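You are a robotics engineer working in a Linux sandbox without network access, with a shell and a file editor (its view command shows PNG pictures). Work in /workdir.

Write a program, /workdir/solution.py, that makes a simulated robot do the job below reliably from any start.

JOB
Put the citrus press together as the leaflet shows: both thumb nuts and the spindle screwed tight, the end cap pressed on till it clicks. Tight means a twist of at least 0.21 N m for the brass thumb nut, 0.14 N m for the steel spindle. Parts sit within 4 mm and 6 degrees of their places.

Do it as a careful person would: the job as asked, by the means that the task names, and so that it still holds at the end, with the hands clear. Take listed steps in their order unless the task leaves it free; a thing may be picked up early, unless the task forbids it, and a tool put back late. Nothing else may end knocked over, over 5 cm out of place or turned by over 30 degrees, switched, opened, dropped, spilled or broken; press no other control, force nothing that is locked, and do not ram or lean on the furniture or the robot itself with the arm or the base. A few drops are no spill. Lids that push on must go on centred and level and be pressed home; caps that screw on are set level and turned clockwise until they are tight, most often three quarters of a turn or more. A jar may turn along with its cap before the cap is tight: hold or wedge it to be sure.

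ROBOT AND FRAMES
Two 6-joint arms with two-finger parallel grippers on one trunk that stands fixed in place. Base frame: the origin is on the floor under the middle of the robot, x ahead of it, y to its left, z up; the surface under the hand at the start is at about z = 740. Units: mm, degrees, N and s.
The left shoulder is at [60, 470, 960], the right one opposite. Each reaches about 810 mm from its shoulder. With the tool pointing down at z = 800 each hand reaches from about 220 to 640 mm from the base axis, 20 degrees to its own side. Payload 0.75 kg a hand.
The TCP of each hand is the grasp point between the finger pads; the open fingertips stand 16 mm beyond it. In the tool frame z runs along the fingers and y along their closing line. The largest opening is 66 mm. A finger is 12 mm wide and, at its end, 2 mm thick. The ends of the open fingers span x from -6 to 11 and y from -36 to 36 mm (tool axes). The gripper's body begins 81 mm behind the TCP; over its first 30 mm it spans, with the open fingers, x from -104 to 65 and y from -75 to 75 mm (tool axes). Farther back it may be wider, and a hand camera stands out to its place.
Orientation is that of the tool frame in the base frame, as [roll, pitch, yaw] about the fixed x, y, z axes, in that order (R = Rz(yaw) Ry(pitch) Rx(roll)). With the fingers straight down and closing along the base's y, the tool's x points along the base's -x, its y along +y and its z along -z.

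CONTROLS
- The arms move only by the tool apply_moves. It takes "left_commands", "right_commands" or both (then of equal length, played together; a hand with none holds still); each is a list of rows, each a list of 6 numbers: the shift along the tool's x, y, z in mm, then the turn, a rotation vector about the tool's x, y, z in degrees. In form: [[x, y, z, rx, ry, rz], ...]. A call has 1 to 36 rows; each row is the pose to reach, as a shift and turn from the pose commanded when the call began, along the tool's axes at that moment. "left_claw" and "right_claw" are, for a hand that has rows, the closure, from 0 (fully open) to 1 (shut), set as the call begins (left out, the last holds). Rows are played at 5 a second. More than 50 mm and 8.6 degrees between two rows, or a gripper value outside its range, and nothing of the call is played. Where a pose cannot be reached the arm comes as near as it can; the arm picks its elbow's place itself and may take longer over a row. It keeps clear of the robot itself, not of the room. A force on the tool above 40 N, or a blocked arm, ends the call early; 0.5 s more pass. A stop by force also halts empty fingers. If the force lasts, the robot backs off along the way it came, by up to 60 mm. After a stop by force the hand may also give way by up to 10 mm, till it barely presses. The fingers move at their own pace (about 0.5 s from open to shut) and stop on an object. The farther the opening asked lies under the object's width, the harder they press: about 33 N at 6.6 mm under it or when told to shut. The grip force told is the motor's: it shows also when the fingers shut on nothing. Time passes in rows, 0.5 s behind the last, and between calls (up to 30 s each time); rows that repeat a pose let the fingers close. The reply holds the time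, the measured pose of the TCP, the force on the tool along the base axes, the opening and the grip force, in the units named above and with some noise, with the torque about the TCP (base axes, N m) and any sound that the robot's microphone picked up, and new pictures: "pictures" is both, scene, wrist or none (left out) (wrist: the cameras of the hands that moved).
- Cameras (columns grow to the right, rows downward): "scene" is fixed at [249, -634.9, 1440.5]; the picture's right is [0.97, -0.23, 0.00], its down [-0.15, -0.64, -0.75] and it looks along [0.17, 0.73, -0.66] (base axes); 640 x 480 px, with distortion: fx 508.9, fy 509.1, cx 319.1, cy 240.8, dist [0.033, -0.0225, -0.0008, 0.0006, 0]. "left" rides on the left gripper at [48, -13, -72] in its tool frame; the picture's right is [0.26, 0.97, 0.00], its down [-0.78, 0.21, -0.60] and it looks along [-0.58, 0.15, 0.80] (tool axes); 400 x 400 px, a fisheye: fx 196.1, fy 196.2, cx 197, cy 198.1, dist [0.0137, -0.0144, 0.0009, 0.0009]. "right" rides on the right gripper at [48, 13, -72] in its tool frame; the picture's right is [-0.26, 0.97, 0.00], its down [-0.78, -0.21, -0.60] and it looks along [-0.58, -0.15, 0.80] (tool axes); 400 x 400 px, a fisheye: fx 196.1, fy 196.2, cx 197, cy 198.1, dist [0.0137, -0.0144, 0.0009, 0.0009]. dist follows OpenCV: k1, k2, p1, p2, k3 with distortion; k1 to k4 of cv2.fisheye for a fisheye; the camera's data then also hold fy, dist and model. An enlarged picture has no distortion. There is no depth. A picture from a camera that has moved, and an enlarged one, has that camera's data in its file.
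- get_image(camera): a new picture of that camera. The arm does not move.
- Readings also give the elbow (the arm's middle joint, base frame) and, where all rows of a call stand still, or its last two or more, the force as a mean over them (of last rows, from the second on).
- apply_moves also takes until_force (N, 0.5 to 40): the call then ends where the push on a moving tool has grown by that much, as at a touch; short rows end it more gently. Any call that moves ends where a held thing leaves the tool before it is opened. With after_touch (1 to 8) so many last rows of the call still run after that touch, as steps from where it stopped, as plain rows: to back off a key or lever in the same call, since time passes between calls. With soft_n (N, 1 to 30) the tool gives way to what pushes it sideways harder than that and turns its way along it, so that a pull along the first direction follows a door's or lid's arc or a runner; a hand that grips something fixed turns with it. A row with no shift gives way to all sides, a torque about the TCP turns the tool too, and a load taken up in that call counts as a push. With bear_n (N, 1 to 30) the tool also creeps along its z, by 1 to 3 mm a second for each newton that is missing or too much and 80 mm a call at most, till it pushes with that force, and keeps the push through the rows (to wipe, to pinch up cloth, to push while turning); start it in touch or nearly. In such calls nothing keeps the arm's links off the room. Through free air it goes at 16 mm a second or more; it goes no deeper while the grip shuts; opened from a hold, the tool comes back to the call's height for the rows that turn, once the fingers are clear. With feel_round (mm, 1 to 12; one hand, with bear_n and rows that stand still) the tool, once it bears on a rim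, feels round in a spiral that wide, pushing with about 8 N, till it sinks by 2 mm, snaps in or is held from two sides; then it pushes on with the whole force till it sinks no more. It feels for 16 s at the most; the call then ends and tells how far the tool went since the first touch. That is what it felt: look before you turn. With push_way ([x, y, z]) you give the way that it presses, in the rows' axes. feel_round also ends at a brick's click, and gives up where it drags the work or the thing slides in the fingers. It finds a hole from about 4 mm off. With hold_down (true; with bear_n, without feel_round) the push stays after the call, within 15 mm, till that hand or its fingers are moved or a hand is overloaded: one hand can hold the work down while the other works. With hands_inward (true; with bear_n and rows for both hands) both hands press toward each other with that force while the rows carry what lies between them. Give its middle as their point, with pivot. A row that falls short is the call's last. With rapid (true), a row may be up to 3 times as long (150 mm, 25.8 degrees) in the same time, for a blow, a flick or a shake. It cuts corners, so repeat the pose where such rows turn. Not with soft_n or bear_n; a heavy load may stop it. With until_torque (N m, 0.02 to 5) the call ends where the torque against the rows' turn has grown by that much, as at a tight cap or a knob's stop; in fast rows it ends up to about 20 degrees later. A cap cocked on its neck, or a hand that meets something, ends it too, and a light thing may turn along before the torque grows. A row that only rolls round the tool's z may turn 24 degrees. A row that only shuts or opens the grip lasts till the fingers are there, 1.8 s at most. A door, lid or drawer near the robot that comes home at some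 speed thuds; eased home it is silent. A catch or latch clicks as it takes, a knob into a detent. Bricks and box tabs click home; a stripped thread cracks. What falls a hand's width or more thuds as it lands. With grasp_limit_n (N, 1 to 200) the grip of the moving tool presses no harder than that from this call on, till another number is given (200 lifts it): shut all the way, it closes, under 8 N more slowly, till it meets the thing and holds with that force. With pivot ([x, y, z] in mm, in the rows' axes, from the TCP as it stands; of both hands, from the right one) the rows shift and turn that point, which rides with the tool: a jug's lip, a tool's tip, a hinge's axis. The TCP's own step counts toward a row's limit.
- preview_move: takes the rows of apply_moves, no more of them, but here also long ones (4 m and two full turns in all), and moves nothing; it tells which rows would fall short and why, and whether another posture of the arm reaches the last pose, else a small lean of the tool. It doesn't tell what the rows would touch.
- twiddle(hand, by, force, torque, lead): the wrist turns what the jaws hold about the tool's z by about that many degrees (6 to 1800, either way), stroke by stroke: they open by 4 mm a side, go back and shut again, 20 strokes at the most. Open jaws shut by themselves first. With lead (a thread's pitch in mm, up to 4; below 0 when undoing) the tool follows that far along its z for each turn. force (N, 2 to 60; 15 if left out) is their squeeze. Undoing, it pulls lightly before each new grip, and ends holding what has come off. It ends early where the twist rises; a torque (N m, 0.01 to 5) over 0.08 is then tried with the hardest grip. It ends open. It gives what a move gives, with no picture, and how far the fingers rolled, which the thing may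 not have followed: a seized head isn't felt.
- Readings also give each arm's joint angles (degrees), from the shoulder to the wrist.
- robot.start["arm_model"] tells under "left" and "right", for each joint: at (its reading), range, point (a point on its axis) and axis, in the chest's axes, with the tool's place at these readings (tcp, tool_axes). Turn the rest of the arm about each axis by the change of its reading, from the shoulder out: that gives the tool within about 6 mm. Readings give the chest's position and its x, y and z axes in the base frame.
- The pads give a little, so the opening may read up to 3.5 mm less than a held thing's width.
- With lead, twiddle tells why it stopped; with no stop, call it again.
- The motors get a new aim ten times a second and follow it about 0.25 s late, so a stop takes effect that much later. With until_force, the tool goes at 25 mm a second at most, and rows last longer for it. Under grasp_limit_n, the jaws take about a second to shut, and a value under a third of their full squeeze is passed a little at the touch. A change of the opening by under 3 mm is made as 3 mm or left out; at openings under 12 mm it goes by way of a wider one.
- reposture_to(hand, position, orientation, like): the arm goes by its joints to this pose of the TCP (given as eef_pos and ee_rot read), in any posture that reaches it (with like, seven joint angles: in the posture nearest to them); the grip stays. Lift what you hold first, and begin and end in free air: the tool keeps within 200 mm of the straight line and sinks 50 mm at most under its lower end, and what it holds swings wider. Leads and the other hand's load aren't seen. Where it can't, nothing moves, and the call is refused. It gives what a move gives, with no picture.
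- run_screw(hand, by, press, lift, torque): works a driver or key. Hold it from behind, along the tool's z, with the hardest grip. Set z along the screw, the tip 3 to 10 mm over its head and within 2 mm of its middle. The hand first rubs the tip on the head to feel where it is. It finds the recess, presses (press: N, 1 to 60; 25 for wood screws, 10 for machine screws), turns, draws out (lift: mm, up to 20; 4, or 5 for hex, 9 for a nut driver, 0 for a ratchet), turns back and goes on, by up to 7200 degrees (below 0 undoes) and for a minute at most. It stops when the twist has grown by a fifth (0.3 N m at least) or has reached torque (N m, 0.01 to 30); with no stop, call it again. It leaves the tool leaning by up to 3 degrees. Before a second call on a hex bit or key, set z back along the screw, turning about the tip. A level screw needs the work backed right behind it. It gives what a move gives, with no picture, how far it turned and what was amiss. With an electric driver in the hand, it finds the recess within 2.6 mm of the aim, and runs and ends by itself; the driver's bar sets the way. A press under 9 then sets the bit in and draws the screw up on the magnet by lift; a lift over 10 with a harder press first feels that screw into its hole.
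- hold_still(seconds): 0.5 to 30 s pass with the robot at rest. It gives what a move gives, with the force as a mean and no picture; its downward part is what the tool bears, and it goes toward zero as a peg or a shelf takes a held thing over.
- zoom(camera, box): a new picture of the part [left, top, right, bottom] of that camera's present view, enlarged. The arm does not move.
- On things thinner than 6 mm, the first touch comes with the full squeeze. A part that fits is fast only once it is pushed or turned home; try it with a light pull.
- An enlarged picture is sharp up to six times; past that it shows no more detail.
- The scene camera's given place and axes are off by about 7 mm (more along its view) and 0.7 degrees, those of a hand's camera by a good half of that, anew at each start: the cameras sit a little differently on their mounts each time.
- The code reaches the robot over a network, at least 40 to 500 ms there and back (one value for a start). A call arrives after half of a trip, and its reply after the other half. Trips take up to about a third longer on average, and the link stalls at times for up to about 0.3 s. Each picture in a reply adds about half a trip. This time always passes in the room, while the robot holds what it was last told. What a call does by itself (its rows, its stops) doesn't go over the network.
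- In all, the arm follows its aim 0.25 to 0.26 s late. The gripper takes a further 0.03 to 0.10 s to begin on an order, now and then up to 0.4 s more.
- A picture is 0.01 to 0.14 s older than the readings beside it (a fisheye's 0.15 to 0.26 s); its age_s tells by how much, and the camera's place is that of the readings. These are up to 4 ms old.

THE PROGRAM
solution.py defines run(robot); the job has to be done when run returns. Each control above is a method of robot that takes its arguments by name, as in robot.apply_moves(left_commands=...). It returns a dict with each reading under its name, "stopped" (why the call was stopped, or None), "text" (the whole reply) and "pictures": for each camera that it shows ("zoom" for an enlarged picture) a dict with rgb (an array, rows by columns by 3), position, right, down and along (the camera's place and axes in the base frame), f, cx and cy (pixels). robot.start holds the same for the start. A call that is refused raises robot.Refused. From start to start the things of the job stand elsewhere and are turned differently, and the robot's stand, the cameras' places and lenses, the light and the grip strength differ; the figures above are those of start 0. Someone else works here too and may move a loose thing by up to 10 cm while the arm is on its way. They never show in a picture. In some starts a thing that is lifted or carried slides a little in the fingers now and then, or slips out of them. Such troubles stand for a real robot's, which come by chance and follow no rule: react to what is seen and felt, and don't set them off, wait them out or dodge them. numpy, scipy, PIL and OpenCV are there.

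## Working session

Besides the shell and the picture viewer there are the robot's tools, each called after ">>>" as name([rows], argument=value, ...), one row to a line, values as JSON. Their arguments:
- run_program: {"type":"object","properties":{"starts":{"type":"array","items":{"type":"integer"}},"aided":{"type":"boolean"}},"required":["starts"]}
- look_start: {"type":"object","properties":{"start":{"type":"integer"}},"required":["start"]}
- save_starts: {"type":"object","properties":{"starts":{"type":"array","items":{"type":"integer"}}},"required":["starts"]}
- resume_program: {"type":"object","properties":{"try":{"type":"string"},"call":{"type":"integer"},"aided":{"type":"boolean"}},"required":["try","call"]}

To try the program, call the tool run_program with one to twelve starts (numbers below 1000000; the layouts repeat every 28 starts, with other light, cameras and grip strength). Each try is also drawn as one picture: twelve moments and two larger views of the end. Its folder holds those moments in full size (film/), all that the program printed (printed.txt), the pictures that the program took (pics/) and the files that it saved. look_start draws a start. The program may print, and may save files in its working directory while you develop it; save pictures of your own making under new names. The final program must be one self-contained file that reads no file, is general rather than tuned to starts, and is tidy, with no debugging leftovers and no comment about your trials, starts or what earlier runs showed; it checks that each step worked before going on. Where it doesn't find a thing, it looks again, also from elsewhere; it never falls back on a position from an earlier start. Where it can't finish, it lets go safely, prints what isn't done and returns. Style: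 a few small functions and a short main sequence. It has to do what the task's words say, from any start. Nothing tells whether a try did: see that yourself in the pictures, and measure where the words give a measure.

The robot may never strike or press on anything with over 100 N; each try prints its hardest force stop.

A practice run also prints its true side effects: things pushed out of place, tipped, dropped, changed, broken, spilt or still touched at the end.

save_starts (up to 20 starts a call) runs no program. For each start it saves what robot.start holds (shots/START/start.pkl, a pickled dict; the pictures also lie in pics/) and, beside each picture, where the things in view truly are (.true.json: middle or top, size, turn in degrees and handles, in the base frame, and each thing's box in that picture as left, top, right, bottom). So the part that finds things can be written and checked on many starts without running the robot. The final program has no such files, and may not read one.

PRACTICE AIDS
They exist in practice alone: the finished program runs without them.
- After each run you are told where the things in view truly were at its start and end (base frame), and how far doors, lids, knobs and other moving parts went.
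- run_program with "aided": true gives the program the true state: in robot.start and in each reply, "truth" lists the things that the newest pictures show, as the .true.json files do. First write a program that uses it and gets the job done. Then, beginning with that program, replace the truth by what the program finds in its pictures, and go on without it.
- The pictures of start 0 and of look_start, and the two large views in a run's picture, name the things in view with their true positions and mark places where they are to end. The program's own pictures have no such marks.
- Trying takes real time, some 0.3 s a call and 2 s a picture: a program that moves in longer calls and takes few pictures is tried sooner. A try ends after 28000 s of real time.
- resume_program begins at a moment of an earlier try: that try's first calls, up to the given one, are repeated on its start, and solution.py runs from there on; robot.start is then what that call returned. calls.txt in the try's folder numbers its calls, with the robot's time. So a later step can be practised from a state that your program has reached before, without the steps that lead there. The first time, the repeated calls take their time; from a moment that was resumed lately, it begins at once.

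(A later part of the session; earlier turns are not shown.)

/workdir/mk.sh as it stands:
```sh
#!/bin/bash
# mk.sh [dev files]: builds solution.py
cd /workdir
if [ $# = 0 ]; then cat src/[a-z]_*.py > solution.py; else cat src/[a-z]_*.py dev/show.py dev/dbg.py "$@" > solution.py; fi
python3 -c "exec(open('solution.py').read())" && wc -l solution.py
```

```bash
cd /workdir; cat src/o_fitting.py src/p_screwing.py src/q_main.py; cat dev/trace.py dev/dbg.py; cat sm.py
```

```text
# ---------------------------------------------------------------- fitting the parts

# A part's place in the press: how far toward a column, the height of its underside, the heights at
# which it may catch on its way down, and how far it slides by itself where the hand cannot follow.
Place = namedtuple("Place", "kind x seat gates slide", defaults=[0])
DOWN_A_COLUMN = (TIP, 206.5)


def frame_at(world, place, height):
    return world.base.pose @ shift(place.x, 0, height)


def fetch(world, place, height):
    """Gets the part into a hand, above its place. Gives that arm."""
    for _ in range(8):
        things = [thing for thing in world.loose() if thing.kind is place.kind]
        if not things:
            raise Trouble(f"the {place.kind.name} was not found")
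        for arm in world.arms:
            attend(arm, place.gates[0])
        astray = [thing for thing in things if clearance(thing.middle[:2], BASE, world.base.pose) < 0]
        move, final = next_move(world, astray or things, frame_at(world, place, height))
        if final:
            pick(move)
            travel(move.arm, move.place.above)
            attend(move.arm.other, place.gates[0])
            confirm(move.arm, move.thing)
            watch(move.arm)
            if abs(angle(move.thing.local[:3, 2], -UP) - move.hold.tilt) > 14:
                raise Trouble(f"the {place.kind.name} has turned in the fingers")
            return move.arm
        set_down(move)
    raise Trouble(f"the {place.kind.name} did not get to its place")


def wiggle(arm, goal, radius):
    """Rubs the held thing lightly round in a spiral, out and in again, and then pushes it on to goal."""
    turns, light = np.arange(1, 37), raised(goal, max(offset(arm.held, goal)[1] - 4, 0))
    radii = radius * np.minimum(np.minimum(turns / 18, 1), (36 - turns) / 3)
    arm.go(*[tool_for(arm, light @ shift(r * np.cos(a), r * np.sin(a)) @ about("z", r * np.sin(0.37 * a)))
             for r, a in zip(radii, turns * np.pi / 4)], step=8, touching=True)
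    arm.go(tool_for(arm, goal), step=3, touching=True)


def pass_gate(arm, place, gate):
    """Lowers the held thing past a height where it may catch."""
    thing, at = arm.held, functools.partial(frame_at, arm.world, place)
    threaded, deep = gate != place.gates[0], max(gate - 7, place.seat - 2)
    arm.go(tool_for(arm, at(gate + 7)), step=12, touching=threaded)
    for attempt in range(4):
        watch(arm)
        align(arm, at(gate + 4), 1)
        arm.go(tool_for(arm, at(deep)), step=3, touching=True)
        if offset(thing, at(gate))[1] > -2.5:
            wiggle(arm, at(deep), (3.5 if thing.kind.radius > 28 else 2) + attempt / 2)
        watch(arm)
        sideways, height, tilt = offset(thing, at(gate))
        if sideways < 4 and height < (-2.5 if tilt < 5 else -5):
            return
        arm.go(tool_for(arm, at(gate + 7)), step=3, touching=True)
        arm.let_slide(50)
        sees(arm, thing)
    raise Trouble(f"the {thing.kind.name} does not go in")


def seated(world, thing, place):
    sideways, height, tilt = offset(thing, frame_at(world, place, place.seat))
    return thing.kind is place.kind and sideways < 3.5 and -12 < height < 3 and tilt < 5


def looks_seated(world, thing, place):
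    """Whether the pictures show a part no worse in its place than where its edges were fitted."""
    views = [view for arm in world.arms if (view := arm.zoom(thing.middle + (thing.kind.bounds.radius + 20) * BALL))]
    others = [other for other in world.things if other is not thing]
    there, elsewhere = (support(views, thing.kind, T, spread(0.5, 0.5), others)
                        for T in (frame_at(world, place, place.seat), thing.pose))
    return there > max(elsewhere - 0.03, 0.6 * thing.kind.crispness)


def inspect(world, thing, place):
    """Checks with both cameras that a part sits in its place; if not, it counts as loose again."""
    world.belief.attach(thing, world.base, spread(1, 1))
    for tries in (2, 16):
        world.mistrust(thing)
        found = [world.examine(arm, thing.middle, thing.kind.bounds.radius + 12, tries).get(thing) for arm in world.arms]
        if any(found) and seated(world, thing, place) or looks_seated(world, thing, place):
            sunk = any(found) and seated(world, thing, place) and thing.local[2, 3] < place.seat - 2
            thing.local = shift(place.x, 0, thing.local[2, 3] if sunk else place.seat)
            return world.belief.define(thing, spread(0.8, 0.7))
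    world.belief.attach(thing, world.table, spread(1, 1))
    raise Trouble(f"the {thing.kind.name} does not sit in its place")


def release(arm, place):
    """Leaves the held part in the press, and checks how it sits."""
    world, thing = arm.world, arm.held
    world.belief.attach(thing, world.base, spread(1, 1.5))
    thing.local = raised(thing.local, -place.slide)
    let_go(arm)
    attend(arm, place.seat + place.kind.height / 2)
    return inspect(world, thing, place)


def search_press(world, place):
    """Looks whether a missing part has fallen into its place, or has caught on the way there."""
    thing, heights = Thing(place.kind), np.arange(place.seat - 2, place.gates[0] + 12, 16)
    poses = [frame_at(world, place, height) for height in heights]
    views = [view for arm in world.arms for T in poses[::3]
             if (view := arm.zoom(carry(T, place.kind.bounds.middle + 16 * UP + (place.kind.bounds.radius + 35) * BALL)))]
    _, T = max((edge_vote(place.kind, T, views, world.things, np.arange(-8, 9, 2)) for T in poses), key=first)
    world.settle(thing, T)
    if len({view.camera.arm for view in views if world.refine(view, thing, 0.6, 8)}) < 2:
        world.lose(thing)


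def put_in(world, place):
    """Fetches a part and lowers it into its place, unless it is there."""
    if place.kind in missing(world):
        for arm in world.arms:
            attend(arm, (place.seat + place.gates[0]) / 2)
        search_press(world, place)
    for thing in world.things:
        if seated(world, thing, place):
            return inspect(world, thing, place)
    lowest = place.seat + place.slide
    arm = fetch(world, place, lowest)
    for gate in place.gates:
        pass_gate(arm, place, gate)
    if offset(arm.held, frame_at(world, place, lowest))[1] > 12:
        arm.go(tool_for(arm, frame_at(world, place, lowest + 6)), step=12, touching=True, until_force=20)
    arm.go(tool_for(arm, frame_at(world, place, lowest - 3 * (not place.slide))), step=3, touching=True)
    watch(arm)
    return release(arm, place)


# ---------------------------------------------------------------- screwing and pressing

Thread = namedtuple("Thread", "pitch end torque")  # end is the height at which the part is screwed home
ROLL = 155  # how far the hand rolls to either side in a stroke
FREE_TWIST = 0.04  # what the wrist's own friction adds to the twist that is read
SNUG = 0.08  # the twist at which a light grip has done its part
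UPRIGHT = {NUT: Hold(Grip(29.4, 6.5, ()), 0, 0), SPINDLE: Hold(Grip(26, 33, ()), 0, 0), CAP: Hold(Grip(0, 17, ()), 0, 0)}


def height_of(world, thing):
    """Looks how high a part stands in the press now, and whether the press has crept."""
    world.belief.loosen(world.base, spread((0.7, 0.7, 0), (0, 0, 0.4)))
    world.belief.loosen(thing, spread((0.2, 0.2, 1), 0.7))
    found = [world.examine(arm, thing.middle, thing.kind.bounds.radius + 15, 4).get(thing) for arm in world.arms]
    if not any(found):
        confirm(world.arms[1], thing)
    return thing.local[2, 3]


def upright_over(arm, place, height):
    """The tool's pose on a part that stands straight at that height, rolled as the tool is now."""
    T = frame_at(arm.world, place, height) @ arm.hold.pose
    return T @ about("z", twist(T, arm.pose)[5])


def come_over(world, thing, place):
    """Brings the left hand, upright and open, just above a part in the press."""
    arm, hold = world.arms[0], UPRIGHT[place.kind]
    visit = visits(world, thing, frame_at(world, place, thing.local[2, 3] + 5))(arm, hold)
    if visit is None:
        raise Trouble(f"the hand cannot get over the {thing.kind.name}")
    attend(arm.other, place.seat)
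    travel(arm, visit.above)
    arm.hold = hold
    arm.open(hold.opening)
    steer(arm, upright_over(arm, place, height_of(world, thing) + 14), 1.5)
    return arm


def roll(arm, by, gap, wait=4, **options):
    """Sets the fingers, waits so many rows, and rolls the hand. Gives the twist that is left on it."""
    turns = np.r_[np.zeros(wait), np.linspace(0, by, int(abs(by) / 22) + 2)[1:], by, by]
    rows = {arm.name + "_commands": [[0, 0, 0, 0, 0, float(turn)] for turn in turns], arm.name + "_claw": 1 - gap / OPEN}
    reply = arm.act("apply_moves", arm.command + [0, 0, 0, 0, 0, by], **rows, **options)
    if reply["stopped"]:
        raise Trouble(reply["stopped"])
    return reply[arm.name + "_ft_torque"][2] - FREE_TWIST


def run_down(arm, free):
    """One stroke with a light grip: fast for so many free degrees, then in steps. Tells whether the part got snug."""
    twist_left = roll(arm, np.clip(free, 2, ROLL - arm.command[5]), 0, grasp_limit_n=15)
    while arm.command[5] < ROLL - 10 and twist_left < SNUG:
        twist_left = roll(arm, 20, 0, 0)
    return twist_left >= SNUG


def nip_up(arm, torque):
    """Turns on in small steps with the whole grip, up to that torque or till the fingers slip.
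    Gives the most twist that was reached."""
    twists, gap = [roll(arm, 2, 0, 6, grasp_limit_n=200)], arm.gap
    while len(twists) < 25 and max(twists) < torque and arm.gap > gap - 1 and twists[-1] > max(twists) - 0.16:
        twists.append(roll(arm, 2 if twists[-1] > torque / 3 else 4, 0, 0))
    return max(twists)


def screw_on(world, place, thread):
    """Puts a part on its thread, screws it down stroke by stroke, then tight with something to spare.
    Where the fingers slip before that, it settles for less to spare."""
    thing = put_in(world, place)
    arm, snug, twists = come_over(world, thing, place), False, []
    for _ in range(22):
        roll(arm, -ROLL - arm.command[5], arm.hold.opening)
        left = height_of(world, thing) - thread.end
        home = snug and left < 1.5
        steer(arm, upright_over(arm, place, thread.end + left) @ shift(-PAD[0, 3] * home), 1.2, step=8)
        if home:
            twists.append(nip_up(arm, thread.torque + 0.11))
            if max(twists) > thread.torque + max(0.14 - 0.03 * len(twists), 0.02):
                let_go(arm)
                attend(arm, thread.end)
                return inspect(world, thing, place._replace(seat=thread.end))
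            snug = twists[-1] > 2 * SNUG
        else:
            snug = run_down(arm, 360 * (left - 0.5) / thread.pitch) or left < 0.3
            thing.local = raised(thing.local, -np.clip(left, 0, thread.pitch * ROLL / 180))
    raise Trouble(f"the {thing.kind.name} does not get tight")


def press_on(world, place):
    """Puts a part in its place and pushes on it with the shut fingertips, ever harder, till it clicks."""
    thing = put_in(world, place)
    arm = come_over(world, thing, place)
    arm.open(0)
    steer(arm, upright_over(arm, place, height_of(world, thing) + 3), 1, 6)
    for push in (12, 18, 24, 30):
        arm.act("apply_moves", left_commands=[[0] * 6] * 12, bear_n=push)
        if clicked := "snap" in world.heard or "click" in world.heard:
            break
    arm.act("apply_moves", left_commands=[[0, 0, -back, 0, 0, 0] for back in range(6, 40 + push, 6)])
    arm.open(OPEN)
    attend(arm, place.seat)
    inspect(world, thing, place)
    if not clicked:
        raise Trouble(f"the {thing.kind.name} did not click")


# ---------------------------------------------------------------- the job

STEPS = [(put_in, Place(DISH, 0, 15, (20,))),
         (put_in, Place(BEAKER, 0, 18, (29,))),
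         (put_in, Place(SLEEVE, -COLUMN, 20, DOWN_A_COLUMN)),
         (put_in, Place(SLEEVE, COLUMN, 20, DOWN_A_COLUMN)),
         (put_in, Place(BRACKET, 0, 105, DOWN_A_COLUMN, 50)),
         (put_in, Place(CONE, 0, 93.5, (108,))),
         (put_in, Place(SIEVE, 0, 115.5, (122.5,))),
         (put_in, Place(REAMER, 0, 124.7, (131.5,))),
         (put_in, Place(SPRING, -COLUMN, 113, DOWN_A_COLUMN)),
         (put_in, Place(SPRING, COLUMN, 113, DOWN_A_COLUMN)),
         (put_in, Place(PLATE, 0, 168, DOWN_A_COLUMN)),
         (put_in, Place(BRIDGE, 0, 206.8, (TIP,))),
         (screw_on, Place(NUT, -COLUMN, 229.2, (TIP + 1,)), Thread(1.25, 221.2, 0.21)),
         (screw_on, Place(NUT, COLUMN, 229.2, (TIP + 1,)), Thread(1.25, 221.2, 0.21)),
         (screw_on, Place(SPINDLE, 0, 203, (221,)), Thread(1.5, 193.8, 0.14)),
         (put_in, Place(WHEEL, 0, 237.2, (260.7,))),
         (press_on, Place(CAP, 0, 250.2, (260.7,)))]

TRIES = 9


def unthread(arm):
    """Lifts the held part straight off the columns if it is on them; one that jams is to stay there."""
    world, thing = arm.world, arm.held
    if thing.kind.bounds.beyond(carry(inv(thing.pose) @ world.base.pose, np.vstack(COLUMN_SKINS))).min() < 0:
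        try:
            arm.go(raised(arm.pose, TABLE + TIP + 15 - carry(thing.pose, thing.kind.skin)[:, 2].min()), step=5, until_force=20)
        except Trouble:
            world.belief.attach(thing, world.table, spread(2, 3))
            arm.held = None


def get_clear(arm):
    """After trouble: takes the hand out of where it is, and puts down what it still holds."""
    if arm.held and arm.gap < arm.hold.width / 2:
        arm.world.lose(arm.held)
        arm.held = None
    elif arm.held:
        unthread(arm)
    world, thing = arm.world, arm.held
    if not thing and arm.hold:
        arm.open(arm.hold.opening)
    if arm.way_out is None or norm(twist(arm.pose, arm.way_out)) > 10:
        with contextlib.suppress(Trouble):
            lift_out(arm)
    if thing:
        sees(arm, thing)
        arm.hold = copy.copy(arm.hold)
        arm.hold.pose = inv(thing.local)
        options = (visits(world, thing, spot)(arm, arm.hold) for some in (slice(40), slice(40, 300))
                   for lean in (0, 90, 20, 40, 180) for spot in spots(world, thing, (), lean)[some])
        if (visit := next(filter(None, options), None)) is None:
            raise Trouble(f"there is no place to put the {thing.kind.name} down")
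        put_down(arm, visit)
    stand_by(arm)


def persist(world, task, *arguments):
    """Does a task; after trouble it clears the hands, looks round and tries again."""
    for attempt in range(TRIES):
        world.leeway = np.clip(attempt - 1, 0, 3)
        try:
            if attempt:
                for arm in world.arms:
                    get_clear(arm)
                find_base(world)
                look_round(world)
            return task(world, *arguments)
        except Trouble as trouble:
            print("Trouble:", trouble)
            world.failed += [world.trying] * (3 if isinstance(trouble, FellShort) else 1)
    raise Trouble("too many tries")


def run(robot):
    world, left = World(robot), list(STEPS)
    try:
        survey(world)
        persist(world, bring_base_near)
        while left:
            persist(world, *left[0])
            del left[0]
        print("The press is put together.")
    except Trouble as trouble:
        for arm in world.arms:
            with contextlib.suppress(Trouble):
                get_clear(arm)
        print(f"Given up ({trouble}). Not done:", ", ".join(place.kind.name for _, place, *_ in left))
def wrap(name,before=None,after=None):
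    f=globals()[name]
    def g(*a,**k):
        if before: before(*a,**k)
        r=f(*a,**k)
        if after: after(r,*a,**k)
        return r
    globals()[name]=g
def rep(thing,goal,m): say(m,thing.kind.name,'offset',np.array(offset(thing,goal)),(inv(goal)@thing.pose)[:3,3])
wrap('pick',lambda m:say('PICK',m.thing.kind.name,m.arm.name,m.thing.middle[:2].round(),'->',m.place.frame[:3,3].round(),'tilt',m.hold.tilt,'cost %.1f'%m.cost),lambda r,m:say('  held gap',m.arm.gap,'in hand',twist(inv(m.hold.pose),m.thing.local@inv(about('z',heading((m.thing.local@m.hold.pose)[:2,0]))))[:3] if 0 else twist(m.hold.pose,about('z',heading(m.hold.pose[:2,1])-heading(inv(m.thing.local)[:2,1]))@inv(m.thing.local))))
wrap('tow',lambda p:say('TOW',p.x,round(heading(p.way)),len(p.trail),p.hold.tilt,'from',p.world.base.pose[:2,3],round(heading(p.world.base.pose[:2,0])),'expect',p.trail[min(len(p.trail)-1,10)][:2,3],round(heading(p.trail[min(len(p.trail)-1,10)][:2,0]))),lambda r,p:say('TOWED',p.world.base.pose[:2,3],round(heading(p.world.base.pose[:2,0]))))
wrap('wiggle',lambda a,g,r:rep(a.held,g,' WIGGLE'),lambda _,a,g,r:rep(a.held,g,' wiggled'))
wrap('pass_gate',None,lambda _,a,p,g:rep(a.held,frame_at(a.world,p,g),' gate %g'%g))
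wrap('inspect',None,lambda _,w,t,p:rep(t,frame_at(w,p,p.seat),'DONE'))
wrap('look_round',None,lambda _,w:show_things(w))
wrap('survey',None,lambda _,w:(show_things(w),checkpoint(w,'survey')))
DBG['step']=0
def _after(r,w,task,*a):
    DBG['step']+=1;checkpoint(w,(a[0].kind.name.split()[-1]+('' if not a[0].x else '+' if a[0].x>0 else '-')) if a else 'towed')
wrap('persist',None,_after)
_print=print
def print(*a,**k):
    if 'file' in k: return _print(*a,**k)
    say('PRINT',*a,[f.name for f in traceback.extract_tb(sys.exc_info()[2])if f.name not in('g','persist')][-5:] if sys.exc_info()[0] else '')
_run=run
def guarded(f,*a):
    try: f(*a)
    except Exception: say(traceback.format_exc()[-1500:])
    finish()
def run(robot): guarded(_run,robot)
_persist=persist
def once(world,task,*a):
    task(world,*a);_after(0,world,task,*a)
if 'roll' in globals():
    wrap('roll',None,lambda r,a,by,gap,*x,**k:gap or say('  ROLL %.0f twist %.2f lag %.1f'%(by,r,a.command[5]-a.reading[5]),a.gap,DBG['r']['left_grasp_force'],DBG['r']['left_ft_force']))
    wrap('height_of',None,lambda r,w,t:say('  AT',t.local[:3,3],'tilt %.1f'%angle(t.local[:3,2],UP),'base',w.base.pose[:2,3]))
wrap('search_press',None,lambda _,w,p:(say('SEARCHED PRESS'),show_things(w)))
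wrap('sight_base',None,lambda s,*a:say('  sight',s and (round(s.found,2),s.count)))
wrap('looks_seated',None,lambda r,w,t,p:rep(t,frame_at(w,p,p.seat),' LOOKS_SEATED %s'%r))
wrap('support',None,lambda r,v,k,T,d,o:d[0,0]<1 and say('  support %.2f'%r))
wrap('nip_up',None,lambda r,*a:say('NIP %.2f'%r))
import pickle,time,os,sys,base64,zlib,traceback
np.set_printoptions(precision=2,suppress=True,linewidth=200)
DBG={'t':0,'n':0,'truth':[],'log':[],'pics':True,'t0':time.time()}
def say(*a):
    with open('dbg.txt','a') as f: print('%6.1f #%d'%(DBG['t'],DBG['n']),*a,file=f)
_call=World.call
def call(self,control,**k):
    before=[(a.command.copy(),a.reading.copy()) for a in self.arms]
    r=_call(self,control,**k);DBG['n']+=1;DBG['t']=r['time_s'];DBG['r']=r
    DBG['log'].append((control,k,before,{x:y for x,y in r.items() if x not in('pictures','truth')},DBG['n']))
    if r['stopped']: say(control,'STOPPED',r['stopped'])
    if r.get('heard'): say('HEARD',r['heard'])
    return r
World.call=call
_zoom=Arm.zoom
def zoom(self,points):
    v=_zoom(self,points)
    if v: DBG['n']+=1;v.n=DBG['n'];DBG['view']=v
    return v
Arm.zoom=zoom
_fit=fit
def fit(*a):
    s=_fit(*a);DBG['seen']=s;return s
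_refine=World.refine
def refine(self,view,thing,*a,**k):
    DBG['seen']=None;ok=_refine(self,view,thing,*a,**k);s=DBG['seen']
    note=s and '%s%s %.2f n%d s%.1f'%('' if ok else 'X ',thing.kind.name.split()[-1],s.found,s.count,s.surprise)
    if s and 'notes' in DBG: DBG['notes'].append(note)
    elif thing.kind is BASE and view and 'notes' not in DBG:
        say('  cal',view.camera.arm.name[0],view.n,note)
        if DBG['pics']: cv2.imwrite('v%04d.jpg'%view.n,label(overlay(view,[thing]),'#%d'%view.n)[...,::-1])
    return ok
World.refine=refine
_examine=World.examine
def examine(self,arm,centre,radius,tries=2):
    DBG['notes']=[];DBG['view']=None;r=_examine(self,arm,centre,radius,tries);v=DBG['view']
    say('  look',arm.name[0],'r%d'%radius,'; '.join(DBG.pop('notes')))
    if v and DBG['pics']:
        im=overlay(v,list(r),others=self.things,robot=DBG.get('robot',False));label(im,'#%d %s'%(v.n,arm.name[0]));cv2.imwrite('v%04d.jpg'%v.n,im[...,::-1],[1,92])
    return r
World.examine=examine
import types
def checkpoint(world,name,extra=None):
    m=types.ModuleType(__name__);m.__dict__.update(globals());old=sys.modules.get(__name__);sys.modules[__name__]=m
    r=world.robot;world.robot=Kept(r.start)
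    pickle.dump((world,DBG['n'],extra),open('ck_%s.pkl'%name,'wb'));world.robot=r;say('CHECKPOINT',name)
class Kept:
    def __init__(s,start): s.start=start
class Unp(pickle.Unpickler):
    def find_class(s,m,n): return globals()[n] if m in('<run_path>','__main__') else super().find_class(m,n)
class Resumed:
    def __init__(s,robot,start): s.robot=robot;s.start=start
    def __getattr__(s,k): return getattr(s.robot,k)
def restore(robot,path):
    world,n,extra=Unp(open(path,'rb')).load()
    if robot: world.robot=Resumed(robot,world.robot.start)
    DBG['n']=n;return world
Kind.__reduce__=lambda s:(kind_named,(s.name,))
def kind_named(n): return [k for k in LOOSE+[BASE] if k.name==n][0]
View.__getstate__=lambda s:{k:v for k,v in s.__dict__.items() if k not in('ridges','outlook')}
def show_things(world):
    say(' '.join('%s(%.0f,%.0f,%.0f%s)'%(t.kind.name.split()[-1][:5],*t.middle[:2],t.pose[2,3]-TABLE,',T%.0f'%angle(t.pose[:3,2],UP) if t.pose[2,2]<.999 else '') for t in world.things),'MISSING',[k.name for k in missing(world)])
def finish():
    pickle.dump(DBG['log'],open('log.pkl','wb'));import resource;say('real %.0f s cpu %.0f s %d MB'%(time.time()-DBG['t0'],time.process_time(),resource.getrusage(0).ru_maxrss>>10))
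_follow=Arm.follow
def follow(self,path,touching=False,**k):
    _follow(self,path,touching,**k)
    if len(path)>14 and DBG.get('moves',True): say('    follow',self.name[0],len(path),'to',path[-1].round(),'dq',(self.joints-path[-1]).round(1))
Arm.follow=follow
_go=Arm.go
def go(self,*poses,**k):
    A=self.pose;_go(self,*poses,**k)
    if DBG.get('moves',True):
        F=np.array(DBG['r'][self.name+'_ft_force'])
        say('    go',self.name[0],'by',(poses[-1][:3,3]-A[:3,3]).round(1),'err',(self.pose[:3,3]-poses[-1][:3,3]).round(1),'%.2f'%norm(twist(self.pose,poses[-1])[3:]),'F',F.round(),'T' if k.get('touching') else '')
Arm.go=go
def guarded(f,*a):
    try: f(*a)
    except Exception: say(traceback.format_exc()[-1500:])
    finish()
import sys,re,glob
for d in sorted(sum((glob.glob(f'/workdir/runs/{a}*') for a in sys.argv[1:]),[])):
    out=[];L=open(d+'/dbg.txt').read().split('\n')
    for l in L:
        m=re.match(r' *([\d.]+) #(\d+) +(.*)',l)
        if not m:
            if re.match(r'\w*Error|.*Trouble:',l): out.append('\n  !! '+l[:200])
            continue
        t,n,s=m.groups()
        if s.startswith('PRINT'): out.append(f'\n  {t} #{n} '+s[6:230].replace("'",'')+'\n  ')
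        elif s.startswith('PICK'): w=s.split(' [')[0].split();out.append(f"{w[-2][:5]}:{w[-1][0]}{re.search(r'tilt (\d+)',s)[1]}")
        elif s.startswith('DONE'): out.append('OK')
        elif s.startswith('TOWED'): out.append('towed'+re.sub(r'\.\d*|\s+(?=\])','',s[5:]).replace('  ',' '))
        elif s.startswith('HEARD'): out.append(f'({s[6:]}#{n})')
        elif 'STOPPED' in s: out.append(f'(STOP#{n})')
        elif s.startswith('NIP'): out.append('n'+s[6:])
        elif s.startswith('LOOKS_SEATED'): out.append('('+s[6:18].lower()+')')
        elif s.startswith('WIGGLE'): out.append('~')
        elif 'MISSING' in s and not s.endswith('[]'): out.append('MISSING'+s.split('MISSING')[1])
        elif s.startswith('real'): out.append(f'| {t} s, '+s)
    print('==',d.split('/')[-1],' '.join(out))
```

```bash
cd /workdir; ./mk.sh dev/trace.py; cp -r src /tmp/src_039
```

```text
2398 solution.py
```

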